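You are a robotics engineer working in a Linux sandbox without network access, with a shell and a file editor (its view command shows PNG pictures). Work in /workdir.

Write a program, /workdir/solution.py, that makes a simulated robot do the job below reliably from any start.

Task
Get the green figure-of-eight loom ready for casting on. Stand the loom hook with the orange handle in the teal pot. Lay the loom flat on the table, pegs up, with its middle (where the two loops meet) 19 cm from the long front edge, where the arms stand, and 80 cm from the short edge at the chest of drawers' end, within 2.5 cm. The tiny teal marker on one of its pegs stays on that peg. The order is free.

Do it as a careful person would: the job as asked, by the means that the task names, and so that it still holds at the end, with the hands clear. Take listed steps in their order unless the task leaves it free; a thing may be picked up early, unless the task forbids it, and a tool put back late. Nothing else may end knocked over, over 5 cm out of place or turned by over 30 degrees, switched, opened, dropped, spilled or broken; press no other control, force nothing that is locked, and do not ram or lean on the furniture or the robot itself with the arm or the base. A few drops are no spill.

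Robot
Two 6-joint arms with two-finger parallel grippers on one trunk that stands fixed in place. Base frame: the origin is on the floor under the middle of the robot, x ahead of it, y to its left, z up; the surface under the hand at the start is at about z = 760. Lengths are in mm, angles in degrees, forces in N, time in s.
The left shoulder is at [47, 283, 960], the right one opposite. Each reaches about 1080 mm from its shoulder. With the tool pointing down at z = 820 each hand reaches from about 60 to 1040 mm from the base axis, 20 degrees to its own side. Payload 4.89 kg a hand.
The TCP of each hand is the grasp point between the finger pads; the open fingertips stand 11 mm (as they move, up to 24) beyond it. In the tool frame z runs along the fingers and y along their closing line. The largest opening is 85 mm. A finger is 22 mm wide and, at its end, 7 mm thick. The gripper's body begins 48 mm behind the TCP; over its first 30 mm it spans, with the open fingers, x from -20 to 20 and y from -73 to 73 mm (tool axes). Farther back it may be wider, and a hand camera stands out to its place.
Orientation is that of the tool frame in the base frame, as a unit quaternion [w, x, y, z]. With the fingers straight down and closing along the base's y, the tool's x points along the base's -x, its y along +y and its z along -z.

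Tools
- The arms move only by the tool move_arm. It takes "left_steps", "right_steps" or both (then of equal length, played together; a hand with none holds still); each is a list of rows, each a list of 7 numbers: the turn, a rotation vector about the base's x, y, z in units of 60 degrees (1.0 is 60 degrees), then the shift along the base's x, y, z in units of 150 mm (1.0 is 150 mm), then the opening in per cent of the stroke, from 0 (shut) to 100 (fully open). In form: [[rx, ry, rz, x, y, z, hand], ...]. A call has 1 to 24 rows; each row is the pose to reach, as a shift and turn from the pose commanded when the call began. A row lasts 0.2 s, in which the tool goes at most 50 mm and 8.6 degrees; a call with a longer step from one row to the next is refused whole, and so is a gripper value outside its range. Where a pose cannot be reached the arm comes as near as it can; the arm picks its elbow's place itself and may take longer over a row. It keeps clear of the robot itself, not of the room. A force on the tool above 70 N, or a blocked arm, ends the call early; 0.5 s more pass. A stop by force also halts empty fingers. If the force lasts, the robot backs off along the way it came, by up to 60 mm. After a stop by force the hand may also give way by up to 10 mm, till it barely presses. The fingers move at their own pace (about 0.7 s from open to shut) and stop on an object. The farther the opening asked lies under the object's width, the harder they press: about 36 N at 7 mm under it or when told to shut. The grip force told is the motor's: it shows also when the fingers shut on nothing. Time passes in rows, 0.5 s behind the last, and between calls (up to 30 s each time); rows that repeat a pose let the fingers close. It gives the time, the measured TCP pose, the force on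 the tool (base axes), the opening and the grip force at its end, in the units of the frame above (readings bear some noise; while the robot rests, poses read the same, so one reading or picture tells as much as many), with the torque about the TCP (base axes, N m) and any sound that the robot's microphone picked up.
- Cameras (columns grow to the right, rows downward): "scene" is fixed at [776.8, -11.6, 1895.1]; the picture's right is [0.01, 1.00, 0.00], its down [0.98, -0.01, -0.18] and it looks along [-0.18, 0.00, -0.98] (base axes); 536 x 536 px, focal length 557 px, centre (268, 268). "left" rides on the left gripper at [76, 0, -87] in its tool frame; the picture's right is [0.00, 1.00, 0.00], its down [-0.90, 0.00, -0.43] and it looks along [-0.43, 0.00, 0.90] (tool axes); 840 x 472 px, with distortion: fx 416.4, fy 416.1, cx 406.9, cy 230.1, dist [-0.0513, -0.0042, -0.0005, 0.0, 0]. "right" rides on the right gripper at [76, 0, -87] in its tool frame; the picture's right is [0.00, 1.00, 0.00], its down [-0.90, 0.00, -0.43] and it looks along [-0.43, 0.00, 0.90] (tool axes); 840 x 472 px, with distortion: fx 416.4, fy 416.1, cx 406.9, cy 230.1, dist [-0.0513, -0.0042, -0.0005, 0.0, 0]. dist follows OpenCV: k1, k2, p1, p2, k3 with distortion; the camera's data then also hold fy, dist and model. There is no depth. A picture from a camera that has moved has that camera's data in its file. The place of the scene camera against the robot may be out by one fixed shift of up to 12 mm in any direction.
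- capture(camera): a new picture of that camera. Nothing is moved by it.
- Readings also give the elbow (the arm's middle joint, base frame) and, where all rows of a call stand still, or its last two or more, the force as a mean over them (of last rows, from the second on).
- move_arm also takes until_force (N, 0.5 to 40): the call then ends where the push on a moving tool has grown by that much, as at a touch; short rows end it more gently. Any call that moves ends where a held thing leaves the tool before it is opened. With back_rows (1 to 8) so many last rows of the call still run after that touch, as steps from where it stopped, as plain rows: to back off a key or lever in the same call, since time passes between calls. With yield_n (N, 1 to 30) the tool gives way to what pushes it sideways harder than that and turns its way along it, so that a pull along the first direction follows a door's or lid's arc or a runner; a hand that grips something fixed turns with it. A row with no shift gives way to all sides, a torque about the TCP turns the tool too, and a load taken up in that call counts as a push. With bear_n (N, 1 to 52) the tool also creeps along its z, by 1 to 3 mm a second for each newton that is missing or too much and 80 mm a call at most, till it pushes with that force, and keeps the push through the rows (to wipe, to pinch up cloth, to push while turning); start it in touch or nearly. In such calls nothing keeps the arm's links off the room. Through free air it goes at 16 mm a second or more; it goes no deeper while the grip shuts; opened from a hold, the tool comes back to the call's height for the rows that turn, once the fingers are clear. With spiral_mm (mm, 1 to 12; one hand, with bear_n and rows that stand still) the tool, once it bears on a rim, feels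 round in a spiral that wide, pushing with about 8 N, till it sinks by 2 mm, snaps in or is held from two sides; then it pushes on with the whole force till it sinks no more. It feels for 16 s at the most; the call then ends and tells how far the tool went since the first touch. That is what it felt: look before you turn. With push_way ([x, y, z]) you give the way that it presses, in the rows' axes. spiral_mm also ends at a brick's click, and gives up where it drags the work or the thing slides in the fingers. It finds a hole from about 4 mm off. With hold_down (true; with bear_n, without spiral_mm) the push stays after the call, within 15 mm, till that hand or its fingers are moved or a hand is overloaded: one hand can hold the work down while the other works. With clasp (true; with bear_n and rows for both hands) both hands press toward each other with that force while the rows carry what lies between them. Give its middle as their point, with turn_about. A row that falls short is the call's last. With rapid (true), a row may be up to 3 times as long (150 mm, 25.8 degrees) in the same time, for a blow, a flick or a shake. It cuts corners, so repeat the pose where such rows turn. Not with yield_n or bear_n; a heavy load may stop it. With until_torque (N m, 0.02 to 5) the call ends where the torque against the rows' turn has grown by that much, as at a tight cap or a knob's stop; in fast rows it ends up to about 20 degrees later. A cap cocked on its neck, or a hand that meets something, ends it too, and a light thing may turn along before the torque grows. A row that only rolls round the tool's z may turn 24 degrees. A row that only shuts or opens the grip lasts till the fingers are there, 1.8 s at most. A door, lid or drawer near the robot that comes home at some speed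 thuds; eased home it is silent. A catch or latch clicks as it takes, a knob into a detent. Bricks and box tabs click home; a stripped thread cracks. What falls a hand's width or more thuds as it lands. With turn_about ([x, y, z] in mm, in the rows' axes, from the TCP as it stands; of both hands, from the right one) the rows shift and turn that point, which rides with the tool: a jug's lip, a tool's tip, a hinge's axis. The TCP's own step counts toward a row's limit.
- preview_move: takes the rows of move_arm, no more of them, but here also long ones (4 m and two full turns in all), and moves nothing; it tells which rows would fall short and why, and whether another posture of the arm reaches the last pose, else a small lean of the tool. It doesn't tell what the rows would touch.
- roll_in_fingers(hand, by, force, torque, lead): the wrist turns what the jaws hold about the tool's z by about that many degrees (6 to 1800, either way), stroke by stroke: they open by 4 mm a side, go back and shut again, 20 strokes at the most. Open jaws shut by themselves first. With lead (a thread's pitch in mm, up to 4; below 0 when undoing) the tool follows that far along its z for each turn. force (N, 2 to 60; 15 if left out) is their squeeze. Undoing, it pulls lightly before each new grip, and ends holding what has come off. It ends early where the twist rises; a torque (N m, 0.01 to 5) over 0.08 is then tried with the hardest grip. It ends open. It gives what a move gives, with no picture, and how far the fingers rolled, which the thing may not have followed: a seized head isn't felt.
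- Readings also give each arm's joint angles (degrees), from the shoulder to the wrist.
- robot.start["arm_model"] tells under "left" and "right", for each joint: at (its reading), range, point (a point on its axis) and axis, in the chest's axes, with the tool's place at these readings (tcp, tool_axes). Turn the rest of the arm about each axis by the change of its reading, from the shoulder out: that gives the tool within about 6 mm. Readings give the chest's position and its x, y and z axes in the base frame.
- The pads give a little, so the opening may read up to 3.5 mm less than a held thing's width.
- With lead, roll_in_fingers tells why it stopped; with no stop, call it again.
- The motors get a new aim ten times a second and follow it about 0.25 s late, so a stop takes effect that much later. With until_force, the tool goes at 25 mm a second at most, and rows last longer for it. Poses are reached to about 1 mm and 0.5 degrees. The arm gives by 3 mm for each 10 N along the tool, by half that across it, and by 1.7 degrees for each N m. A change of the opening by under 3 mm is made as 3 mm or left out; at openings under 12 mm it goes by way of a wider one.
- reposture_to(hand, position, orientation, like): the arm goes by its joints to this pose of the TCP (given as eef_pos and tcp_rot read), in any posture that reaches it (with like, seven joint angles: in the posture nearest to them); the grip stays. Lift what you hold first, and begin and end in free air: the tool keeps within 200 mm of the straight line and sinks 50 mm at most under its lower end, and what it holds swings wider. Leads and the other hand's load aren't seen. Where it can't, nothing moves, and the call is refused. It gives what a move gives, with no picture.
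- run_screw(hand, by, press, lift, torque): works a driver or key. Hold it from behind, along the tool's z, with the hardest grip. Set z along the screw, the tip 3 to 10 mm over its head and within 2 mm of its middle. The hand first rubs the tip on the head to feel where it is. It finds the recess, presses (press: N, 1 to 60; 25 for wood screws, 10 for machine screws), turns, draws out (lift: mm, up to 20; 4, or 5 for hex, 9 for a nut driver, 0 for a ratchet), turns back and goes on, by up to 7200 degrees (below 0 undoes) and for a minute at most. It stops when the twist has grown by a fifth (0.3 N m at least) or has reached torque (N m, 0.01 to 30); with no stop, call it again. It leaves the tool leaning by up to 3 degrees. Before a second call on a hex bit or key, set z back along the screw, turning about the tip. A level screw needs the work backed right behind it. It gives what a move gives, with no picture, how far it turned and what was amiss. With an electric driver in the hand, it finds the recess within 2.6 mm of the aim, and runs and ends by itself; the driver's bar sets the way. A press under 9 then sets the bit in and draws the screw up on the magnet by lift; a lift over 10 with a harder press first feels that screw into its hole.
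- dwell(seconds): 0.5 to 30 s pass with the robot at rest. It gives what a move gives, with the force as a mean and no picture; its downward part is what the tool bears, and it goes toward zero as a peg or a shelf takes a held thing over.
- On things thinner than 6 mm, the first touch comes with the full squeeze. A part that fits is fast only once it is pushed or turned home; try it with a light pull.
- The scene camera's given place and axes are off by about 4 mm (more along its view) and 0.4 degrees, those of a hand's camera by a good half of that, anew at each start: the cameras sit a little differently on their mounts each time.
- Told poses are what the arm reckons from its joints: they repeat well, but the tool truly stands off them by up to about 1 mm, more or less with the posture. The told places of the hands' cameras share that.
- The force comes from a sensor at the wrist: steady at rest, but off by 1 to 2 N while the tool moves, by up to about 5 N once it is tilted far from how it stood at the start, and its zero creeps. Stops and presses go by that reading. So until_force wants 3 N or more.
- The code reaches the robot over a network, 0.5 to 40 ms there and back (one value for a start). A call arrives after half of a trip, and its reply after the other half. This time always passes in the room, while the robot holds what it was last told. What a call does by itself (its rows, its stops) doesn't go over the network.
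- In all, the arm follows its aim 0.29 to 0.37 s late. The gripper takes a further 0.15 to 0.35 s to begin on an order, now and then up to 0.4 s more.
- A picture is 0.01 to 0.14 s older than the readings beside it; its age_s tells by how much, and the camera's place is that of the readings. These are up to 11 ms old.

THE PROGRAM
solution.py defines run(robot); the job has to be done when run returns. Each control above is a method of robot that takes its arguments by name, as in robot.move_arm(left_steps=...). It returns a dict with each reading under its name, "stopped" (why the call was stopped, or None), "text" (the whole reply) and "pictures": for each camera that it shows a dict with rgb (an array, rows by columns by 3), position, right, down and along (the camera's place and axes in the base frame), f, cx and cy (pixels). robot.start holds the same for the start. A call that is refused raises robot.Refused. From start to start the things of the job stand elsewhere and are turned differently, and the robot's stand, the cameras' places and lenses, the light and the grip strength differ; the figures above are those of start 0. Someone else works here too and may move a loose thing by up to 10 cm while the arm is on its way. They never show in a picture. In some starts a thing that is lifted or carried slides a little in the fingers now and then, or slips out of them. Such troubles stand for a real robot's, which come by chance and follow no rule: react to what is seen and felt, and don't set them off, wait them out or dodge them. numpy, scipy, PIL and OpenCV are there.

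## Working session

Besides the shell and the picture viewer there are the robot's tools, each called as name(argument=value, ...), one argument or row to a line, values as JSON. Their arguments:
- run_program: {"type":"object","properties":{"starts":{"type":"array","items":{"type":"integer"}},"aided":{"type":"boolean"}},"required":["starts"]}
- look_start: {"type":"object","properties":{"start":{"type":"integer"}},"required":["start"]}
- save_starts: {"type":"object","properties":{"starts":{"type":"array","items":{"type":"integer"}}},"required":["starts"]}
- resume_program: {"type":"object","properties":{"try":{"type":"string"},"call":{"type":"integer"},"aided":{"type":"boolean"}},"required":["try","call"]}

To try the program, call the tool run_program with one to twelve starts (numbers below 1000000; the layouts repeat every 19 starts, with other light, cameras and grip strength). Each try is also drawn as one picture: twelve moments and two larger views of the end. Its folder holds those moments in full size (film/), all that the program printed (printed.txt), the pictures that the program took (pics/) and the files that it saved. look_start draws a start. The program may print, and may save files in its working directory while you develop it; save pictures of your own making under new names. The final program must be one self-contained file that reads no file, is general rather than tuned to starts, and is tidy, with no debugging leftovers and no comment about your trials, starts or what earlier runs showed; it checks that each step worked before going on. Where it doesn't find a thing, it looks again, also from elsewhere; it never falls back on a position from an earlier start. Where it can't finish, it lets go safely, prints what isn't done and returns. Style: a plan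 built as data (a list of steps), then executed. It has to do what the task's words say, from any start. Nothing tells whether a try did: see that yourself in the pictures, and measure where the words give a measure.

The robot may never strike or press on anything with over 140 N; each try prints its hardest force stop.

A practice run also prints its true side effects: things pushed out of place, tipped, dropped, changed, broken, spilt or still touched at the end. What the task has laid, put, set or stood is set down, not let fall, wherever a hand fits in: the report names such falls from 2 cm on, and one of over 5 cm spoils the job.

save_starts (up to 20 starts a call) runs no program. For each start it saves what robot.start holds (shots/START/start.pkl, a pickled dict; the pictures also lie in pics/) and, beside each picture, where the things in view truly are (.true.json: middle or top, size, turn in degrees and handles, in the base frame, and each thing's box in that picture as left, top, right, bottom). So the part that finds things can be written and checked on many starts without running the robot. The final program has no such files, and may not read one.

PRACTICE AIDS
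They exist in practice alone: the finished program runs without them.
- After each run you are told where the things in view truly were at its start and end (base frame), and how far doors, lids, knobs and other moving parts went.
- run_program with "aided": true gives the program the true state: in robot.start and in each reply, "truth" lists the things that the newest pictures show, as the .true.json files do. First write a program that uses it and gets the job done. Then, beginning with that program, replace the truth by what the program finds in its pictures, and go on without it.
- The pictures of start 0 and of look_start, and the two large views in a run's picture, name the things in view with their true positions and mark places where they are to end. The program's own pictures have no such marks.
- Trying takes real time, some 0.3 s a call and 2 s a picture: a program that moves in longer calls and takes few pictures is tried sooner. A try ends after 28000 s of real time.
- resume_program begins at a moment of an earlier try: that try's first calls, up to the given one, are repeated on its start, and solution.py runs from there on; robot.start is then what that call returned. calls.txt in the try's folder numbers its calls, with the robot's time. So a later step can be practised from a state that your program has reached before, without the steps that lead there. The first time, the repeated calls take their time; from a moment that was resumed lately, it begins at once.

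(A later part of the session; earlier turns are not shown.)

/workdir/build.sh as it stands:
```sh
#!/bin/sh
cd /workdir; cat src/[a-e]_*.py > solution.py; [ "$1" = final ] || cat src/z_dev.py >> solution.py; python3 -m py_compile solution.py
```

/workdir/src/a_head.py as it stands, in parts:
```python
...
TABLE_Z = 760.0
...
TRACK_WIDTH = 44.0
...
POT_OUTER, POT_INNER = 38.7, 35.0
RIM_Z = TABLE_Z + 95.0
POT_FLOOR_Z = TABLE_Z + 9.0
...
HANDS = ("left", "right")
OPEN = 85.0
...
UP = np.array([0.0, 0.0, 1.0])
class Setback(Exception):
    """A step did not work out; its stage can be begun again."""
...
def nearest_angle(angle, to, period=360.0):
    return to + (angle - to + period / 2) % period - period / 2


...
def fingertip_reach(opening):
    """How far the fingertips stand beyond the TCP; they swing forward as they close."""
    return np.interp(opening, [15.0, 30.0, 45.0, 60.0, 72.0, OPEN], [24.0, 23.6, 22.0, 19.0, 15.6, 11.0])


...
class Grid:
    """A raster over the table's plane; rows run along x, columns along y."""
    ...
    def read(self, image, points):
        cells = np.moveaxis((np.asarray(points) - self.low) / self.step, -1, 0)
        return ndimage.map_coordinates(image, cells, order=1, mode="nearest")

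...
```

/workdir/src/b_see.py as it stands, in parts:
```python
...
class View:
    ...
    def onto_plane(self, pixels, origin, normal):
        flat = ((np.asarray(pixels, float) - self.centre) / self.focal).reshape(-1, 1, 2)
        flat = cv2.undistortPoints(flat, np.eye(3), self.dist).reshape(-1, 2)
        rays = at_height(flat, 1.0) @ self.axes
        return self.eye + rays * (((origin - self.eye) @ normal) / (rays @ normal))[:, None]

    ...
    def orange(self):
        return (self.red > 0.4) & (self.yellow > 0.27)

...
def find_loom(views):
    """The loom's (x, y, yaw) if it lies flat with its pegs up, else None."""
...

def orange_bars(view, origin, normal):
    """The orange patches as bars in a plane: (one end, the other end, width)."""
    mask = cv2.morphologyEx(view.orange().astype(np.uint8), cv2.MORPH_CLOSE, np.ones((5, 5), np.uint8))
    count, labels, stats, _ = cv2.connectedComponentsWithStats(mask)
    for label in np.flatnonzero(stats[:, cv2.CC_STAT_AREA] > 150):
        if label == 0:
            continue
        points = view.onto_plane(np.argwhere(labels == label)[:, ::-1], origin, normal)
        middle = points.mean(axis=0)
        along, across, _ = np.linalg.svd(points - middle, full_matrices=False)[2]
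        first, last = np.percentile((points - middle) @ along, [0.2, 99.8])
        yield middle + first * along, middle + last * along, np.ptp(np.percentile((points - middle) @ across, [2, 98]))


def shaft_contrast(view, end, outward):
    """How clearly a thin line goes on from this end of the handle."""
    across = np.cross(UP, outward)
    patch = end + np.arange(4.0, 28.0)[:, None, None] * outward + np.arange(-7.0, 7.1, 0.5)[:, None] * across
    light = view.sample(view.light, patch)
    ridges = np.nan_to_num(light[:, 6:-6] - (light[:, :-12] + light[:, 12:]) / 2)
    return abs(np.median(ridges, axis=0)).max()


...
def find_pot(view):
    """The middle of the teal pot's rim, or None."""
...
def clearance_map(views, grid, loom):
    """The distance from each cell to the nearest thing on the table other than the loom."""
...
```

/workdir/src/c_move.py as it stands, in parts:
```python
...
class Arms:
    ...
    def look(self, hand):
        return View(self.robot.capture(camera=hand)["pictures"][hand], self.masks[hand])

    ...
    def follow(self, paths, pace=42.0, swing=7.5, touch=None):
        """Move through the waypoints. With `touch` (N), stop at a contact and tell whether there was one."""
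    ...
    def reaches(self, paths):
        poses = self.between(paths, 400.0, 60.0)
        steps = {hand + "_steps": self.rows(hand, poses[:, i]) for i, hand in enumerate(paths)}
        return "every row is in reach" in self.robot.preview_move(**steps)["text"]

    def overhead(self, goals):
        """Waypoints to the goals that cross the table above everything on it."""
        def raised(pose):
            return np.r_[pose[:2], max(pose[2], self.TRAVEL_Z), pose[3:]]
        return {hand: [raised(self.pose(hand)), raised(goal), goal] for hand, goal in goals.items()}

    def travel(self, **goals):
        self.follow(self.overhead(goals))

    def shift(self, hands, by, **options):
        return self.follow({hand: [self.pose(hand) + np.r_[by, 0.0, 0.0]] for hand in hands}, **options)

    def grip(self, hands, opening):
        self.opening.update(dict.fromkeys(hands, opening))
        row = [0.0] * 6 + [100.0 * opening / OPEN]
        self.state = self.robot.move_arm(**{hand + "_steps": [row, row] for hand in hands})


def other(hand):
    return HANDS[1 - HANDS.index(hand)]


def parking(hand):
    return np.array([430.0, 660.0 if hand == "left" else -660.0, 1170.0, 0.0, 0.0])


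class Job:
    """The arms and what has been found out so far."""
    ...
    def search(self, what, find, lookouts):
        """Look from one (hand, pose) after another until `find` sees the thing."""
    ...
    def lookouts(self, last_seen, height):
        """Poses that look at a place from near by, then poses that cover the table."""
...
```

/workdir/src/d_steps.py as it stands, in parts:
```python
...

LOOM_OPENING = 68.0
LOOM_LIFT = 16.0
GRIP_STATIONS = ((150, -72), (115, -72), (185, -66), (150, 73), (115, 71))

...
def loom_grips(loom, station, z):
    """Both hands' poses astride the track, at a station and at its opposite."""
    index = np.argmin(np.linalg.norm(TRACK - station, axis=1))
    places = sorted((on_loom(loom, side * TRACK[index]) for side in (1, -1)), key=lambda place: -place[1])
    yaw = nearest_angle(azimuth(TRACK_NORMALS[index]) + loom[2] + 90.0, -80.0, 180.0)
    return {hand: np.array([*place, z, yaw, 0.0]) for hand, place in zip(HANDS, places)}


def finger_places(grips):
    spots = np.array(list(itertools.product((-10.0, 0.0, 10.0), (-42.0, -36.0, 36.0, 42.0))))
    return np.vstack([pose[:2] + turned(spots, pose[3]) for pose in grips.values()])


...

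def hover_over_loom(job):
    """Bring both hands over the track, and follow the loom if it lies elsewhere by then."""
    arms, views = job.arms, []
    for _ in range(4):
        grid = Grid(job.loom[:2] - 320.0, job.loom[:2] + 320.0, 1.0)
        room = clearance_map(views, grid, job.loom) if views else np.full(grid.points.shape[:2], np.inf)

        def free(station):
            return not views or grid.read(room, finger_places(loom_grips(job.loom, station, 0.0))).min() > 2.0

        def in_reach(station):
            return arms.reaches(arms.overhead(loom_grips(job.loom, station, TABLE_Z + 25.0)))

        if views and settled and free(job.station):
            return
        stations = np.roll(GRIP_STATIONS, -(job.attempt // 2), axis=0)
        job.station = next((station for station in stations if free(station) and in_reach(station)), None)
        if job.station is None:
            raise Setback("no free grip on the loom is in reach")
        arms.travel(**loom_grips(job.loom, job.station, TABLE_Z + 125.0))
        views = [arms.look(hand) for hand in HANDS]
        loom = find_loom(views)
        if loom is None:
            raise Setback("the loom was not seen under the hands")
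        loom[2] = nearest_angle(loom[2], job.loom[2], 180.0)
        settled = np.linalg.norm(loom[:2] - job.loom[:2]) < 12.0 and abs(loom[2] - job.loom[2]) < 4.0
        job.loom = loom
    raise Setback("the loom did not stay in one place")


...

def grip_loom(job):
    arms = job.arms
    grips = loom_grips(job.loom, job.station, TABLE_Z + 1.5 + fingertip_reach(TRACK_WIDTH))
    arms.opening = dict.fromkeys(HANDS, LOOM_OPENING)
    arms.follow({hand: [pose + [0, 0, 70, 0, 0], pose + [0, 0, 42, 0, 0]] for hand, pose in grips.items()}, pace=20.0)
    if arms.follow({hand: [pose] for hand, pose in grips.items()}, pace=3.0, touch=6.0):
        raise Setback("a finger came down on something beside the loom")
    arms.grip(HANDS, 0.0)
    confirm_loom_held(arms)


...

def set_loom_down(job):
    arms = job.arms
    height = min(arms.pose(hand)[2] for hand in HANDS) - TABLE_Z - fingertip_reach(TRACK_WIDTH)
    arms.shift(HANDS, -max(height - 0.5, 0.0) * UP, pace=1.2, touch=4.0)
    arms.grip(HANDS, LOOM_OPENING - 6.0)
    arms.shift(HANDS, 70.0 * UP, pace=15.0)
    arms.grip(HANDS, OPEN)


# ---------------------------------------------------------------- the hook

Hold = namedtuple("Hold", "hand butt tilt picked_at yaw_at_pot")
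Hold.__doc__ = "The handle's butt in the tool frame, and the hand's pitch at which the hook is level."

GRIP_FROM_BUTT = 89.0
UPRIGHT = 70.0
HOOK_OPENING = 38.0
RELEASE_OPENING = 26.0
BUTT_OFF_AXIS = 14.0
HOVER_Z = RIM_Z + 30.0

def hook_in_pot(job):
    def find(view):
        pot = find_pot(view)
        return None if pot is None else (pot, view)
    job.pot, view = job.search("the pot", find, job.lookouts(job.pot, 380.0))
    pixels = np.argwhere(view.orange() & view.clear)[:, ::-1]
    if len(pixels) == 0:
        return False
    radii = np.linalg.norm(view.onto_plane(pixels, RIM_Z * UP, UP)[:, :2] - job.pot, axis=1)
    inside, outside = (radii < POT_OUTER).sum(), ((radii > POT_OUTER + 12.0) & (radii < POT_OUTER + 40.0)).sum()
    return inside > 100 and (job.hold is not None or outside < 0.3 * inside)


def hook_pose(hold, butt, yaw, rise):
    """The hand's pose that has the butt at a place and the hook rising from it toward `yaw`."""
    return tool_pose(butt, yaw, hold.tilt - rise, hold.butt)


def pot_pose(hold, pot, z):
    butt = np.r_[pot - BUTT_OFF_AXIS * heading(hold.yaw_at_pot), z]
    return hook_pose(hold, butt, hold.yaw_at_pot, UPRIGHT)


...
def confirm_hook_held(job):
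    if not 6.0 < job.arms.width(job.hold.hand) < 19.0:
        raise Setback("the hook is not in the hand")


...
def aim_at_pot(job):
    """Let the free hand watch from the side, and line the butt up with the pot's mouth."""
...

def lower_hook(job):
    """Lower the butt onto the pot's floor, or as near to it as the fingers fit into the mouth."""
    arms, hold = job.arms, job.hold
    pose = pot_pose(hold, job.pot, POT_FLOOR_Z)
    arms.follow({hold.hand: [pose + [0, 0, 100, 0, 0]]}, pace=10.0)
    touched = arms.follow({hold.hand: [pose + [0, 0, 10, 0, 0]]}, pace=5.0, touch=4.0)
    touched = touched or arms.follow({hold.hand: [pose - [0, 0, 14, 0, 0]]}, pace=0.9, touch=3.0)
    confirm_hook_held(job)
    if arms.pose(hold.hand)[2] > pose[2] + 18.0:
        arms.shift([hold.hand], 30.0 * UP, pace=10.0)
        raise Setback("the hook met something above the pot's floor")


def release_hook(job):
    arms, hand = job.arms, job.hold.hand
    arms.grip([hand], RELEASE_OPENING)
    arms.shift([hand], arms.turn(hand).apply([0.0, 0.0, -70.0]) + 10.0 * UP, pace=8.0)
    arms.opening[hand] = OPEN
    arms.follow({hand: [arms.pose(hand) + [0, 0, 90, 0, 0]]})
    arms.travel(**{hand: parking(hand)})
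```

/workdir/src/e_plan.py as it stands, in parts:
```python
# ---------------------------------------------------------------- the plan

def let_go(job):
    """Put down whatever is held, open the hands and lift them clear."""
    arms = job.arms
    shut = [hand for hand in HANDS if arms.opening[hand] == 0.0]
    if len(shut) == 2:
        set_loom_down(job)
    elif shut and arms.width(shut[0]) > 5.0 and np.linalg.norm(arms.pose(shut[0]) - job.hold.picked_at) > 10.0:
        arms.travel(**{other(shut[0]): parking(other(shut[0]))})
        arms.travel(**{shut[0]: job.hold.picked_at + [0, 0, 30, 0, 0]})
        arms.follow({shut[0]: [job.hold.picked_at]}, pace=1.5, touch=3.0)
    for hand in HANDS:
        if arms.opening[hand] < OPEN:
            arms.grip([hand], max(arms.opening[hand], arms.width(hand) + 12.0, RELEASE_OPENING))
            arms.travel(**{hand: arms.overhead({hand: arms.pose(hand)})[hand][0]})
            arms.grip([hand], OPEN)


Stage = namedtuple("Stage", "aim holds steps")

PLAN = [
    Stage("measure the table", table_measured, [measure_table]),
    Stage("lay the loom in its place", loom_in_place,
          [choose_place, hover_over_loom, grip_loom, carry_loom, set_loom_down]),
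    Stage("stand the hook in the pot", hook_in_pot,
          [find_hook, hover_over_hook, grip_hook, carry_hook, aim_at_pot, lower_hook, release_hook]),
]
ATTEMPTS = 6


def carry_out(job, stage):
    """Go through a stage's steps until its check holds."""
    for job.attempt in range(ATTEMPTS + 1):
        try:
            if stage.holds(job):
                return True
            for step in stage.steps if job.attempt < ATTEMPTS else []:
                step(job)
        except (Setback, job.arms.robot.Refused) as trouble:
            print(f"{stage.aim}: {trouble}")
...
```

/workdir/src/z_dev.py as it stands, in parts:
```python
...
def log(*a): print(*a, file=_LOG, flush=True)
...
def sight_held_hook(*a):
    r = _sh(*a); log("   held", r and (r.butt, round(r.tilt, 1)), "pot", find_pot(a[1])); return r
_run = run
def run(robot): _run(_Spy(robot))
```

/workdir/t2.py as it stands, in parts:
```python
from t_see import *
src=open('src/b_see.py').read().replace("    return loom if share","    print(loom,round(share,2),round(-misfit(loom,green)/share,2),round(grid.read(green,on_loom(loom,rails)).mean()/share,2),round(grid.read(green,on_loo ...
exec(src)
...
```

```bash
cd /workdir && for s in 5 8; do echo "=== $s"; cat runs/007_start$s/printed.txt; grep -B3 -A3 '!!' runs/007_start$s/log.txt | cut -c1-200; done; ls runs/007_start8 runs/007_start8/film
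```

```text
=== 5
lay the loom in its place: a move was stopped: stopped in row 13 (right hand): the held thing left the tool; the commanded pose is now the measured one
lay the loom in its place: a move was stopped: stopped in row 11 (left hand): the held thing left the tool; the commanded pose is now the measured one
stand the hook in the pot: a move was stopped: stopped in row 4 (left hand): the held thing left the tool; the commanded pose is now the measured one
stand the hook in the pot: a move was stopped: stopped in row 8 (left hand): the held thing left the tool; the commanded pose is now the measured one
Done.
   -> None goal [551.  150.8] loom [794.1 149.  107.5] place [551.  150.8  89.9] pot [ 568.5 -378. ] handle [879.5 256.4 765.5 879.2 161.1 765.5] hold None
== carry_loom t 21.9
   #17 t25.0 l[730.8 306.9 799.7] w43.9 F[ 0.1  1.4 -2.7] r[637.   -7.4 799.9] w33.1 F[-0.7 -1.8  0.2]  stopped in row 13 (right hand): the held thing left the tool; the commanded pose is now the meas
   !! Setback('a move was stopped: stopped in row 13 (right hand): the held thing left the tool; the commanded pose is now the measured one')
   #18 t26.4 l[731.4 307.  797.7] w43.9 F[-0.6  0.3 -2.7] r[637.   -7.2 799.4] w33.1 F[ 0.2 -0.2  1.9] 4.0 stopped in row 4 (right hand): the force on the tool changed by as much as was asked; the com
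   #19 t28.1 l[730.6 306.5 797.8] w62.4 F[ 0.5 -0.5  0.5] r[636.9  -7.3 799.5] w61.9 F[-0.2 -0.2  0.3]   
   #20 t29.8 l[730.7 306.7 868.6] w62.4 F[-0.3 -0.3 -0.8] r[636.7  -7.5 869.2] w62.4 F[-1.  -0.2 -0.4]   
--
   -> None goal [551.  150.8] loom [685.8 150.1  99.9] place [551.  150.8  89.9] pot [ 568.5 -377.5] handle [881.5 254.7 765.5 856.7 163.8 765.5] hold None
== carry_loom t 52.9
   #35 t55.5 l[667.6 302.5 800.3] w32.9 F[ 0.4  2.2 -0.5] r[542.4  -1.3 799.9] w44.4 F[-1.2 -1.8 -1.2]  stopped in row 11 (left hand): the held thing left the tool; the commanded pose is now the measu
   !! Setback('a move was stopped: stopped in row 11 (left hand): the held thing left the tool; the commanded pose is now the measured one')
   #36 t56.9 l[667.6 302.3 799.2] w32.9 F[-1.7  0.3  2.3] r[542.4  -1.4 797.8] w44.4 F[-0.4 -0.5 -2.6] 4.0 stopped in row 4 (left hand): the force on the tool changed by as much as was asked; the comm
   #37 t58.5 l[667.6 302.3 799.3] w61.9 F[-2.1  0.1 -0.2] r[542.4  -1.4 797.8] w61.9 F[-0.5 -0.1  0.2]   
   #38 t60.2 l[667.4 302.5 869. ] w61.9 F[-0.8 -0.5 -0.7] r[542.1  -1.3 867.8] w61.9 F[-0.2 -0.2 -0.3]   
--
   #77 t123.7 l[858.  165.6 787.1] w38.4 F[0.7 1.8 0.6]   
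   #78 t125.4 l[858.  165.6 787.2] w12.4 F[0.9 1.8 0.9]   
   #79 t127.0 l[857.6 166.  809.8] w0.0 F[ 0.6  0.8 -0.3]  stopped in row 4 (left hand): the held thing left the tool; the commanded pose is now the measured one 
   !! Setback('a move was stopped: stopped in row 4 (left hand): the held thing left the tool; the commanded pose is now the measured one')
   #80 t128.5 l[857.6 166.  809.8] w25.9 F[ 0.4  1.  -0.3]   
   #81 t130.4 l[857.8 166.  970. ] w25.9 F[0.7 1.5 0.4]   
   #82 t132.3 l[857.8 166.  969.9] w84.8 F[0.6 1.1 0.3]   
--
   -> None goal [551.  150.8] loom [551.9 151.7  90.1] place [551.  150.8  89.9] pot [ 568.5 -373.5] handle [880.6 249.5 765.5 858.  155.7 765.5] hold ('left', array([71.1,  0. , 58.8]), np.float64(26
== carry_hook t 159.7
   #104 t161.7 l[798.1  51.1 843.4] w0.0 F[-0.7  0.2 -0.2]  stopped in row 8 (left hand): the held thing left the tool; the commanded pose is now the measured one 
   !! Setback('a move was stopped: stopped in row 8 (left hand): the held thing left the tool; the commanded pose is now the measured one')
   #105 t163.2 l[797.9  50.8 843.4] w25.9 F[-0.3  0.3 -0.5]   
   #106 t165.1 l[797.9  50.7 970.6] w25.9 F[ 0.   0.2 -0.3]   
   #107 t167.0 l[797.9  50.7 970.5] w85.2 F[-0.2  0.4 -0.1]   
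=== 8
lay the loom in its place: a move was stopped: stopped in row 9 (left hand): the held thing left the tool; the commanded pose is now the measured one
lay the loom in its place: a move was stopped: stopped in row 7 (left hand): the held thing left the tool; the commanded pose is now the measured one
stand the hook in the pot: a move was stopped: stopped in row 10 (left hand): the held thing left the tool; the commanded pose is now the measured one
stand the hook in the pot: the hook is not in the hand
Done.
   -> None goal [503.1  98. ] loom [739.9 100.1 106.5] place [503.1  98.   89.9] pot [ 396.  -356.5] handle [829.2 203.6 765.5 828.9 110.4 765.5] hold None
== carry_loom t 20.7
   #17 t23.0 l[708.1 258.5 799.9] w32.8 F[0.5 1.  0.1] r[623.6 -59.6 799.2] w44.4 F[ 1.2 -0.2 -1.5]  stopped in row 9 (left hand): the held thing left the tool; the commanded pose is now the measured 
   !! Setback('a move was stopped: stopped in row 9 (left hand): the held thing left the tool; the commanded pose is now the measured one')
   #18 t24.4 l[708.  258.5 799. ] w32.8 F[0.2 1.1 0.3] r[623.8 -59.7 797. ] w44.4 F[ 1.4  0.7 -0.4] 4.0 stopped in row 4 (left hand): the force on the tool changed by as much as was asked; the command
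   #19 t26.0 l[708.  258.5 799. ] w62.0 F[0.4 0.8 0.2] r[623.6 -59.5 796.7] w62.0 F[0.5 0.5 1. ]   
   #20 t27.6 l[708.3 258.3 868.9] w62.0 F[ 0.7  1.  -0.5] r[623.  -59.8 867.6] w62.0 F[-0.2  0.   0.1]   
--
   -> None goal [503.1  98. ] loom [666.   98.5 101. ] place [503.1  98.   89.9] pot [ 396.  -356.5] handle [830.1 202.3 765.5 813.5 110.2 765.5] hold None
== carry_loom t 50.3
   #35 t52.4 l[672.  253.7 798.9] w32.8 F[-0.2 -0.1 -0.7] r[569.  -57.  799.5] w34.0 F[1.2 1.  1. ]  stopped in row 7 (left hand): the held thing left the tool; the commanded pose is now the measured 
   !! Setback('a move was stopped: stopped in row 7 (left hand): the held thing left the tool; the commanded pose is now the measured one')
   #36 t53.9 l[671.5 253.7 795.6] w32.8 F[-1.  -0.1  0.9] r[568.6 -56.5 798.1] w33.2 F[1.3 1.2 0.6] 4.0 stopped in row 5 (right hand): the force on the tool changed by as much as was asked; the comman
   #37 t55.5 l[671.5 253.7 795.6] w62.0 F[ 0.   0.2 -0.4] r[568.7 -56.6 798.1] w62.4 F[0.8 1.1 0.5]   
   #38 t57.1 l[671.9 253.7 865.8] w62.0 F[-0.1  1.3 -0.3] r[568.8 -56.9 868.2] w62.4 F[-0.3  0.  -0.1]   
--
   -> None goal [503.1  98. ] loom [504.1  93.9  90. ] place [503.1  98.   89.9] pot [ 395. -358.] handle [828.5 203.5 765.5 812.2 110.9 765.5] hold ('left', array([71.1, -0. , 58.8]), np.float64(26.0
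== carry_hook t 121.3
   #81 t123.6 l[722.9 -29.1 843.6] w0.0 F[0.1 1.2 0.1]  stopped in row 10 (left hand): the held thing left the tool; the commanded pose is now the measured one 
   !! Setback('a move was stopped: stopped in row 10 (left hand): the held thing left the tool; the commanded pose is now the measured one')
   #82 t125.2 l[722.8 -29.3 843.3] w26.0 F[-0.4  1.2 -0.1]   
   #83 t127.0 l[722.4 -29.2 970.4] w26.0 F[ 0.   1.1 -0.4]   
   #84 t128.9 l[722.5 -29.2 970.4] w85.3 F[ 0.3  1.2 -0.2]   
--
   #103 t152.9 r[731.   -3.6 785. ] w37.9 F[-0.6  3.5  2.2] 4.0 stopped in row 12 (right hand): the force on the tool changed by as much as was asked; the commanded pose now lies on the row's li 
   #104 t153.8 r[730.8  -3.5 786.9] w37.9 F[-0.9  3.6  1.1]   
   #105 t155.2 r[730.8  -3.5 787. ] w0.0 F[-0.9  3.6  1.2]   
   !! Setback('the hook is not in the hand')
   #106 t156.6 r[730.8  -3.5 787. ] w26.0 F[-0.5  3.5  0.9]   
   #107 t158.6 r[730.8  -2.9 969.9] w26.0 F[-0.3  3.6  1.3]   
   #108 t160.4 r[730.9  -2.9 969.8] w85.3 F[-0.3  3.6  1. ]   
runs/007_start8:
calls.txt
film
film.png
log.txt
pics
printed.txt
solution.py

runs/007_start8/film:
00_0s.png
01_19s.png
02_34s.png
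03_50s.png
04_72s.png
05_88s.png
06_103s.png
07_124s.png
08_153s.png
09_185s.png
10_211s.png
11_239s.png
```

```bash
cd /workdir && awk '/#81 t123.6/,/#140 /' runs/007_start8/log.txt | cut -c1-330; ls runs/007_start8/pics | head -60
```

```text
   #81 t123.6 l[722.9 -29.1 843.6] w0.0 F[0.1 1.2 0.1]  stopped in row 10 (left hand): the held thing left the tool; the commanded pose is now the measured one 
   !! Setback('a move was stopped: stopped in row 10 (left hand): the held thing left the tool; the commanded pose is now the measured one')
   #82 t125.2 l[722.8 -29.3 843.3] w26.0 F[-0.4  1.2 -0.1]   
   #83 t127.0 l[722.4 -29.2 970.4] w26.0 F[ 0.   1.1 -0.4]   
   #84 t128.9 l[722.5 -29.2 970.4] w85.3 F[ 0.3  1.2 -0.2]   
== hook_in_pot t 128.9
   #86 t131.5 r[ 365.6 -357.9 1044.7] w85.3 F[0.1 0.2 0.2]   
   #87 capture {'camera': 'right'}
   -> False goal [503.1  98. ] loom [504.1  93.9  90. ] place [503.1  98.   89.9] pot [ 394.5 -357.5] handle [828.5 203.5 765.5 812.2 110.9 765.5] hold ('left', array([71.1, -0. , 58.8]), np.float64(26.0), array([ 813.2,  116.7,  787.2, -100. ,   26. ]), -87)
== find_hook t 131.5
   #89 t135.6 l[804.1 157.2 994.7] w85.3 F[ 0.6  0.8 -0.4]   
   #90 capture {'camera': 'left'}
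   shaft [734.4 -12.1 765.5] 0.239
   shaft [756.1  80.2 765.5] 0.009
   -> None goal [503.1  98. ] loom [504.1  93.9  90. ] place [503.1  98.   89.9] pot [ 394.5 -357.5] handle [756.1  80.2 765.5 734.4 -12.1 765.5] hold ('left', array([71.1, -0. , 58.8]), np.float64(26.0), array([ 813.2,  116.7,  787.2, -100. ,   26. ]), -87)
== hover_over_hook t 135.6
   #91 t138.3 r[ 429.8 -660.  1170. ] w85.3 F[0.  1.3 1.3]   
   #93 preview ['right_steps'] right hand would fall short: row 9, 10 (row 9: the arm would meet the robot's body; short by 16.0 mm and 5.0 degrees; another posture of the arm reaches the last pose)
   #94 preview ['right_steps'] right hand would fall short: row 9 (row 9: the arm would meet the robot's body; short by 115.0 mm and 0.0 degrees; another posture of the arm reaches the last pose)
   #96 t143.4 l[ 429.9  660.2 1170.1] w85.3 F[0.4 1.1 0.1] r[678.4  34.4 906.2] w85.3 F[-0.3  0.5  1.7]   
   #97 t144.2 l[ 429.6  659.9 1170.4] w85.3 F[ 0.8  0.5 -0.3] r[678.4  34.7 874. ] w85.3 F[-0.3  1.3  0.7]   
   #98 capture {'camera': 'right'}
   #99 t145.2 r[742.   18.4 873.2] w85.3 F[-0.5  1.6  1.6]   
   #100 capture {'camera': 'right'}
   shaft [728.5  -8.8 765.5] 0.308
   shaft [750.1  83.2 765.5] 0.004
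   shaft [729.5  -8.9 765.5] 0.151
   shaft [750.7  82.8 765.5] 0.015
   tri [750.6  82.9 763.4]
   tri [729.  -10.3 762.5]
   -> None goal [503.1  98. ] loom [504.1  93.9  90. ] place [503.1  98.   89.9] pot [ 394.5 -357.5] handle [750.7  82.8 765.5 729.5  -8.9 765.5] hold ('right', array([71.1, -0. , 58.8]), np.float64(26.0), array([ 730.8,   -3.1,  787.2, -103. ,   26. ]), 81)
== grip_hook t 145.2
   #101 t147.3 r[730.9  -2.7 827.4] w37.9 F[0.2 3.3 1.4]   
   #102 t149.9 r[731.   -3.3 791.3] w37.9 F[-0.6  3.6  1.7] 5.0  
   #103 t152.9 r[731.   -3.6 785. ] w37.9 F[-0.6  3.5  2.2] 4.0 stopped in row 12 (right hand): the force on the tool changed by as much as was asked; the commanded pose now lies on the row's li 
   #104 t153.8 r[730.8  -3.5 786.9] w37.9 F[-0.9  3.6  1.1]   
   #105 t155.2 r[730.8  -3.5 787. ] w0.0 F[-0.9  3.6  1.2]   
   !! Setback('the hook is not in the hand')
   #106 t156.6 r[730.8  -3.5 787. ] w26.0 F[-0.5  3.5  0.9]   
   #107 t158.6 r[730.8  -2.9 969.9] w26.0 F[-0.3  3.6  1.3]   
   #108 t160.4 r[730.9  -2.9 969.8] w85.3 F[-0.3  3.6  1. ]   
== hook_in_pot t 160.4
   #110 t164.2 r[ 365.1 -357.  1045. ] w85.3 F[ 0.5  0.8 -0.3]   
   #111 capture {'camera': 'right'}
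   -> False goal [503.1  98. ] loom [504.1  93.9  90. ] place [503.1  98.   89.9] pot [ 395. -358.] handle [750.7  82.8 765.5 729.5  -8.9 765.5] hold ('right', array([71.1, -0. , 58.8]), np.float64(26.0), array([ 730.8,   -3.1,  787.2, -103. ,   26. ]), 81)
== find_hook t 164.2
   #113 t169.0 l[723.1  36.9 995.2] w85.3 F[0.4 1.  0.1]   
   #114 capture {'camera': 'left'}
   shaft [782.4  58.8 765.5] 0.43
   shaft [803.5 150.7 765.5] 0.0
   -> None goal [503.1  98. ] loom [504.1  93.9  90. ] place [503.1  98.   89.9] pot [ 395. -358.] handle [803.5 150.7 765.5 782.4  58.8 765.5] hold ('right', array([71.1, -0. , 58.8]), np.float64(26.0), array([ 730.8,   -3.1,  787.2, -103. ,   26. ]), 81)
== hover_over_hook t 169.0
   #115 t171.7 r[ 429.5 -660.5 1169.4] w85.3 F[ 0.3 -0.2  1. ]   
   #118 t175.9 l[726.4 105.3 874.2] w85.3 F[0.  0.6 0.1] r[ 430.  -659.7 1170.4] w85.3 F[0.  0.8 0.2]   
   #119 capture {'camera': 'left'}
   #120 t177.0 l[789.3  89.6 873.6] w85.3 F[-0.3  1.8  1. ]   
   #121 capture {'camera': 'left'}
   shaft [779.8  59.8 765.5] 0.235
   shaft [800.8 151.9 765.5] 0.005
   shaft [780.7  59.7 765.5] 0.216
   shaft [801.7 151.5 765.5] 0.013
   tri [801.6 151.6 762.4]
   tri [780.4  58.2 762.3]
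   -> None goal [503.1  98. ] loom [504.1  93.9  90. ] place [503.1  98.   89.9] pot [ 395. -358.] handle [801.7 151.5 765.5 780.7  59.7 765.5] hold ('left', array([71.1,  0. , 58.8]), np.float64(26.0), array([ 782.1,   65.5,  787.2, -102.8,   26. ]), -87)
== grip_hook t 177.0
   #122 t179.1 l[782.   65.6 826.9] w37.9 F[0.  2.1 0.3]   
   #123 t181.5 l[782.1  65.5 791.2] w37.9 F[ 0.5  1.2 -0.7] 5.0  
   #124 t184.5 l[781.8  65.5 784.7] w37.9 F[0.3 1.7 0.6] 4.0 stopped in row 12 (left hand): the force on the tool changed by as much as was asked; the commanded pose now lies on the row's lin 
   #125 t185.3 l[781.9  65.4 786.8] w37.9 F[ 0.3  0.9 -0.6]   
   #126 t186.9 l[781.9  65.4 786.9] w12.5 F[ 0.3  0.9 -0.5]   
   #127 t188.3 l[781.9  65.4 808.8] w12.5 F[-0.6  1.2  0.4]   
   -> None goal [503.1  98. ] loom [504.1  93.9  90. ] place [503.1  98.   89.9] pot [ 395. -358.] handle [801.7 151.5 765.5 780.7  59.7 765.5] hold ('left', array([71.1,  0. , 58.8]), np.float64(26.0), array([ 782.1,   65.5,  787.2, -102.8,   26. ]), -87)
== carry_hook t 188.3
   #129 t193.4 l[ 558.1 -291.9  854.9] w12.5 F[ 0.3  1.2 -1. ]   
   #130 t196.8 l[ 394.3 -355.   977. ] w12.5 F[ 2.   0.6 -1. ]   
   -> None goal [503.1  98. ] loom [504.1  93.9  90. ] place [503.1  98.   89.9] pot [ 395. -358.] handle [801.7 151.5 765.5 780.7  59.7 765.5] hold ('left', array([71.1,  0. , 58.8]), np.float64(26.0), array([ 782.1,   65.5,  787.2, -102.8,   26. ]), -87)
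== aim_at_pot t 196.8
   #131 preview ['right_steps'] right hand would fall short: row 2, 3 (row 2: the arm would meet the robot's body; short by 57.0 mm and 7.0 degrees; no clear posture reaches the last pose from here; it does with the tool turned by [4.0, 14.0, 4.0] degrees about the base axes)
   #133 t201.9 r[ 527.5 -423.4 1076.2] w85.3 F[-0.4  1.7 -0.7]   
   #134 t202.9 r[ 531.7 -413.1 1071.9] w85.3 F[-1.4  1.4 -0.1]   
   #135 capture {'camera': 'right'}
   held (array([77.5, -0. , 70.4]), np.float64(32.5)) pot [ 399. -350.]
   #136 t204.4 l[ 399.9 -354.   988.1] w12.5 F[ 1.1  0.3 -0.6]   
   #137 capture {'camera': 'right'}
   held (array([76. , -0. , 70.2]), np.float64(32.5)) pot [ 399. -350.]
   #138 t205.7 l[ 398.9 -353.9  986.9] w12.5 F[ 1.4  0.7 -0.7]   
   -> None goal [503.1  98. ] loom [504.1  93.9  90. ] place [503.1  98.   89.9] pot [ 399. -350.] handle [801.7 151.5 765.5 780.7  59.7 765.5] hold ('left', array([76. , -0. , 70.2]), np.float64(32.5), array([ 782.1,   65.5,  787.2, -102.8,   26. ]), -87)
== lower_hook t 205.7
   #139 t206.7 l[ 399.1 -353.2  971.2] w12.5 F[ 1.2  0.5 -0.7]   
   #140 t211.1 l[ 399.1 -353.8  880.3] w12.5 F[1.3 0.5 0. ] 4.0  
000_left.json
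000_left.png
000_right.json
000_right.png
000_scene.json
000_scene.png
002_left.json
002_left.png
003_right.json
003_right.png
007_left.json
007_left.png
009_left.json
009_left.png
010_right.json
010_right.png
014_left.json
014_left.png
015_right.json
015_right.png
029_left.json
029_left.png
031_left.json
031_left.png
032_right.json
032_right.png
036_left.json
036_left.png
037_right.json
037_right.png
052_left.json
052_left.png
054_left.json
054_left.png
055_right.json
055_right.png
059_left.json
059_left.png
060_right.json
060_right.png
075_left.json
075_left.png
078_right.json
078_right.png
082_left.json
082_left.png
088_left.json
088_left.png
090_left.json
090_left.png
107_right.json
107_right.png
110_left.json
110_left.png
119_right.json
119_right.png
121_right.json
121_right.png
134_right.json
134_right.png
```

View /workdir/runs/007_start8/film.png

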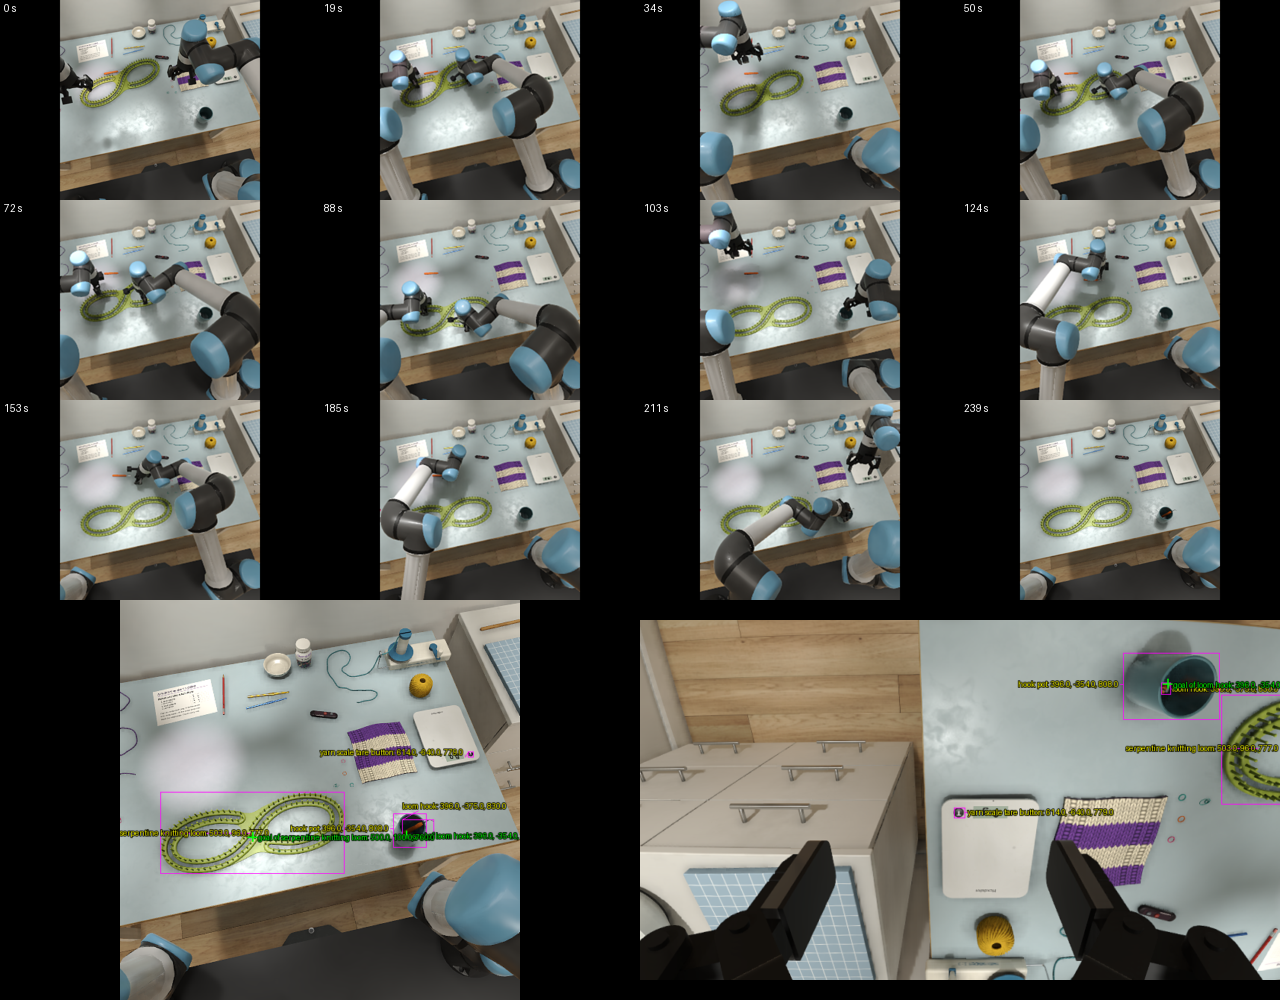

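```bash
cd /workdir && python3 - <<'EOF'
import re
p='src/d_steps.py'; s=open(p).read()

a=s.index('def hover_over_loom'); b=s.index('def grip_loom')
s=s[:a]+'''def fingers_fit(job, station, views):
    grid = Grid(job.loom[:2] - 320.0, job.loom[:2] + 320.0, 1.0)
    places = finger_places(loom_grips(job.loom, station, TABLE_Z))
    return not views or grid.read(clearance_map(views, grid, job.loom), places).min() > 2.0


def choose_station(job, views):
    arms = job.arms
    for station in np.roll(GRIP_STATIONS, -(job.attempt // 3), axis=0):
        grips = loom_grips(job.loom, station, TABLE_Z + 25.0)
        if fingers_fit(job, station, views) and arms.reaches(arms.overhead(grips)):
            return station
    raise Setback("no free grip on the loom is in reach")


def hover_over_loom(job):
    """Bring both hands over the track, and follow the loom if it lies elsewhere by then."""
    arms, views = job.arms, []
    for _ in range(4):
        job.station = choose_station(job, views)
        arms.travel(**loom_grips(job.loom, job.station, TABLE_Z + 125.0))
        views = [arms.look(hand) for hand in HANDS]
        loom = find_loom(views)
        if loom is None:
            raise Setback("the loom was not seen under the hands")
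        loom[2] = nearest_angle(loom[2], job.loom[2], 180.0)
        change, job.loom = loom - job.loom, loom
        if np.linalg.norm(change[:2]) < 12.0 and abs(change[2]) < 4.0 and fingers_fit(job, job.station, views):
            return
    raise Setback("the loom did not stay in one place")


def hands_on_loom(arms):
    return [hand for hand in HANDS if abs(arms.width(hand) - TRACK_WIDTH) < 7.0]


def confirm_loom_held(arms):
    if len(hands_on_loom(arms)) < 2:
        raise Setback("the loom is not in both hands")


'''+s[b:]

a=s.index('def set_loom_down'); b=s.index('# ---------------------------------------------------------------- the hook')
s=s[:a]+'''def set_loom_down(job):
    """Lower the loom till it touches and let go. A hand that has lost the track opens first."""
    arms = job.arms
    holding = hands_on_loom(arms)
    if len(holding) == 1:
        arms.grip([other(holding[0])], LOOM_RELEASE_OPENING)
    if holding:
        height = min(arms.pose(hand)[2] for hand in holding) - TABLE_Z - fingertip_reach(TRACK_WIDTH)
        arms.shift(holding, -max(height - 0.5, 0.0) * UP, pace=1.2, touch=4.0)
    arms.grip(HANDS, LOOM_RELEASE_OPENING)
    arms.shift(HANDS, 70.0 * UP, pace=15.0)
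    arms.grip(HANDS, OPEN)


'''+s[b:]
s=s.replace("LOOM_OPENING = 68.0\n","LOOM_OPENING = 68.0\nLOOM_RELEASE_OPENING = 62.0\n")
s=s.replace("\nRELEASE_OPENING = 26.0","\nHOOK_RELEASE_OPENING = 26.0").replace("[hand], RELEASE_OPENING","[hand], HOOK_RELEASE_OPENING")

a=s.index('def hook_in_pot'); b=s.index('def hook_pose')
s=s[:a]+'''def hook_in_pot(job):
    """Whether the handle shows in the pot's mouth without reaching out over its rim."""
    def find(view):
        pot = find_pot(view)
        return None if pot is None else (pot, view)
    job.pot, view = job.search("the pot", find, job.lookouts(job.pot, 380.0))
    for points in orange_patches(view, RIM_Z * UP, UP, least=60):
        radii = np.linalg.norm(points[:, :2] - job.pot, axis=1)
        if np.median(radii) < POT_OUTER and radii.max() < POT_OUTER + 14.0:
            return True
    return False


'''+s[b:]

a=s.index('def lower_hook'); b=s.index('def release_hook')
s=s[:a]+'''def lower_hook(job):
    """Lower the butt till it touches, and tell whether that is on the pot's floor."""
    arms, hand = job.arms, job.hold.hand
    pose = pot_pose(job.hold, job.pot, POT_FLOOR_Z)
    if not arms.follow({hand: [pose + [0, 0, 10, 0, 0]]}, pace=5.0, touch=4.0):
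        arms.follow({hand: [pose - [0, 0, 14, 0, 0]]}, pace=0.9, touch=3.0)
    confirm_hook_held(job)
    pot = find_pot(arms.look(other(hand)))
    return arms.pose(hand)[2] < pose[2] + 18.0 and pot is not None and np.linalg.norm(pot - job.pot) < 15.0


def seat_hook(job):
    arms, hand = job.arms, job.hold.hand
    for _ in range(3):
        aim_at_pot(job)
        if lower_hook(job):
            return
        arms.follow({hand: [pot_pose(job.hold, job.pot, HOVER_Z)]}, pace=10.0)
    raise Setback("the hook did not get down into the pot")


'''+s[b:]
open(p,'w').write(s)

p='src/b_see.py'; s=open(p).read()
a=s.index('def orange_bars'); b=s.index('def shaft_contrast')
s=s[:a]+'''def orange_patches(view, origin, normal, least=150):
    """The points of each orange patch of at least so many pixels, taken to lie in a plane."""
    mask = cv2.morphologyEx(view.orange().astype(np.uint8), cv2.MORPH_CLOSE, np.ones((5, 5), np.uint8))
    _, labels, stats, _ = cv2.connectedComponentsWithStats(mask)
    for label in np.flatnonzero(stats[1:, cv2.CC_STAT_AREA] >= least) + 1:
        yield view.onto_plane(np.argwhere(labels == label)[:, ::-1], origin, normal)


def orange_bars(view, origin, normal):
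    """The orange patches as bars in a plane: (one end, the other end, width)."""
    for points in orange_patches(view, origin, normal):
        middle = points.mean(axis=0)
        along, across, _ = np.linalg.svd(points - middle, full_matrices=False)[2]
        first, last = np.percentile((points - middle) @ along, [0.2, 99.8])
        width = np.ptp(np.percentile((points - middle) @ across, [2, 98]))
        yield middle + first * along, middle + last * along, width


'''+s[b:]
open(p,'w').write(s)

open('src/e_plan.py','w').write('''# ---------------------------------------------------------------- the plan

def let_go(job):
    """Put down whatever is held, open the hands and lift them clear."""
    arms = job.arms
    shut = [hand for hand in HANDS if arms.opening[hand] == 0.0]
    if len(shut) == 2:
        set_loom_down(job)
    elif shut and arms.width(shut[0]) > 1.0:
        put_hook_back(job)
    for hand in HANDS:
        if arms.opening[hand] < OPEN:
            arms.grip([hand], np.clip(arms.width(hand) + 12.0, HOOK_RELEASE_OPENING, OPEN)
                      if arms.opening[hand] == 0.0 else arms.opening[hand])
            arms.follow({hand: [arms.raised(arms.pose(hand))]})
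            arms.grip([hand], OPEN)


def park(job):
    job.arms.travel(**{hand: parking(hand) for hand in HANDS})


def hands_clear(job):
    return all(np.linalg.norm(job.arms.pose(hand) - parking(hand)) < 30.0 for hand in HANDS)


Stage = namedtuple("Stage", "aim holds steps")

LOOM_STEPS = [choose_place, hover_over_loom, grip_loom, carry_loom, set_loom_down]
HOOK_STEPS = [find_hook, hover_over_hook, grip_hook, carry_hook, seat_hook, release_hook]
PLAN = [
    Stage("measure the table", table_measured, [measure_table]),
    Stage("lay the loom in its place", loom_in_place, LOOM_STEPS),
    Stage("stand the hook in the pot", hook_in_pot, HOOK_STEPS),
    Stage("see that the loom is still in its place", loom_in_place, LOOM_STEPS),
    Stage("take the hands clear", hands_clear, [park]),
]
ATTEMPTS = 8


def went_well(job, aim, steps):
    try:
        for step in steps:
            step(job)
    except (Setback, job.arms.robot.Refused) as trouble:
        print(f"{aim}: {trouble}")
        return False
    return True


def carry_out(job, stage):
    """Go through a stage's steps until its check holds."""
    for job.attempt in range(ATTEMPTS + 1):
        try:
            if stage.holds(job):
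                return True
            for step in stage.steps if job.attempt < ATTEMPTS else []:
                step(job)
        except (Setback, job.arms.robot.Refused) as trouble:
            print(f"{stage.aim}: {trouble}")
            any(went_well(job, "let go", [let_go]) for _ in range(3))
    return False


def run(robot):
    job = Job(robot)
    undone = list(itertools.dropwhile(lambda stage: carry_out(job, stage), PLAN))
    if undone:
        went_well(job, "take the hands clear", [park])
    print("Not done: " + "; ".join(stage.aim for stage in undone) if undone else "Done.")
''')
EOF
```

```text
(no output)
```

```bash
cd /workdir && cat > src/e_plan.py <<'EOF'
# ---------------------------------------------------------------- the plan

def let_go(job):
    """Put down whatever is held, open the hands and lift them clear."""
    arms = job.arms
    shut = [hand for hand in HANDS if arms.opening[hand] == 0.0]
    if len(shut) == 2:
        set_loom_down(job)
    elif shut and arms.width(shut[0]) > 1.0:
        put_hook_back(job)
    for hand in HANDS:
        if arms.opening[hand] == 0.0:
            arms.grip([hand], np.clip(arms.width(hand) + 12.0, HOOK_RELEASE_OPENING, OPEN))
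        if arms.opening[hand] < OPEN:
            arms.follow({hand: [arms.raised(arms.pose(hand))]})
            arms.grip([hand], OPEN)


def park(job):
    job.arms.travel(**{hand: parking(hand) for hand in HANDS})


def hands_clear(job):
    return all(np.linalg.norm(job.arms.pose(hand) - parking(hand)) < 30.0 for hand in HANDS)


Stage = namedtuple("Stage", "aim holds steps")

LOOM_STEPS = [choose_place, hover_over_loom, grip_loom, carry_loom, set_loom_down]
HOOK_STEPS = [find_hook, hover_over_hook, grip_hook, carry_hook, seat_hook, release_hook]
PLAN = [
    Stage("measure the table", table_measured, [measure_table]),
    Stage("lay the loom in its place", loom_in_place, LOOM_STEPS),
    Stage("stand the hook in the pot", hook_in_pot, HOOK_STEPS),
    Stage("see that the loom is still in its place", loom_in_place, LOOM_STEPS),
]
FINISH = Stage("take the hands clear", hands_clear, [park])
ATTEMPTS = 8


def carry_out(job, stage):
    """Go through a stage's steps until its check holds; after a setback, let go and begin again."""
    for job.attempt in range(ATTEMPTS + 1):
        try:
            let_go(job)
            if stage.holds(job):
                return True
            if job.attempt < ATTEMPTS:
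                for step in stage.steps:
                    step(job)
        except (Setback, job.arms.robot.Refused) as trouble:
            print(f"{stage.aim}: {trouble}")
    return False


def run(robot):
    job = Job(robot)
    undone = list(itertools.dropwhile(lambda stage: carry_out(job, stage), PLAN))
    if not carry_out(job, FINISH):
        undone.append(FINISH)
    print("Not done: " + "; ".join(stage.aim for stage in undone) if undone else "Done.")
EOF
python3 - <<'EOF'
p='/workdir/src/c_move.py'; s=open(p).read()
s=s.replace('''    def overhead(self, goals):
        """Waypoints to the goals that cross the table above everything on it."""
        def raised(pose):
            return np.r_[pose[:2], max(pose[2], self.TRAVEL_Z), pose[3:]]
        return {hand: [raised(self.pose(hand)), raised(goal), goal] for hand, goal in goals.items()}
''','''    def raised(self, pose):
        return np.r_[pose[:2], max(pose[2], self.TRAVEL_Z), pose[3:]]

    def overhead(self, goals):
        """Waypoints to the goals that cross the table above everything on it."""
        return {hand: [self.raised(self.pose(hand)), self.raised(goal), goal] for hand, goal in goals.items()}
''')
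open(p,'w').write(s)
p='/workdir/src/d_steps.py'; s=open(p).read()
s=s.rstrip()+'''


def put_hook_back(job):
    """Lay the hook down where it was picked up."""
    arms, hand, pose = job.arms, job.hold.hand, job.hold.picked_at
    if np.linalg.norm(arms.pose(hand)[:2] - pose[:2]) > 10.0:
        arms.travel(**{other(hand): parking(other(hand))})
        arms.travel(**{hand: pose + [0, 0, 45, 0, 0]})
    arms.follow({hand: [pose]}, pace=1.5, touch=3.0)


'''
open(p,'w').write(s)
p='/workdir/src/z_dev.py'; s=open(p).read()
s=s.replace("_run = run\n",'''_fp = find_pot
def find_pot(*a):
    r = _fp(*a); log("   pot", r); return r
_run = run
''').replace(', "pot", find_pot(a[1]))',')')
open(p,'w').write(s)
EOF
./build.sh && python3 -m pyflakes solution.py 2>&1 | head; awk 'length>120' src/[a-e]*.py
```

```text
python3.13: No module named pyflakes
            count = max(np.linalg.norm(leg[:, :3], axis=1).max() / pace, np.linalg.norm(leg[:, 3:], axis=1).max() / swing)
    arms.travel(**{hand: parking(hand) for hand in HANDS if np.linalg.norm(arms.pose(hand)[:2] - job.handle[1][:2]) > 250.0})
            if np.linalg.norm(line[:, None] - loom, axis=-1).min() > 65.0 and np.linalg.norm(line - job.pot, axis=1).min() > 185.0:
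        low = [hook_pose(hold, np.r_[place, TABLE_Z + 30.0], here[3], 22.0) for place in (start + 0.2 * (via - start), via)]
```

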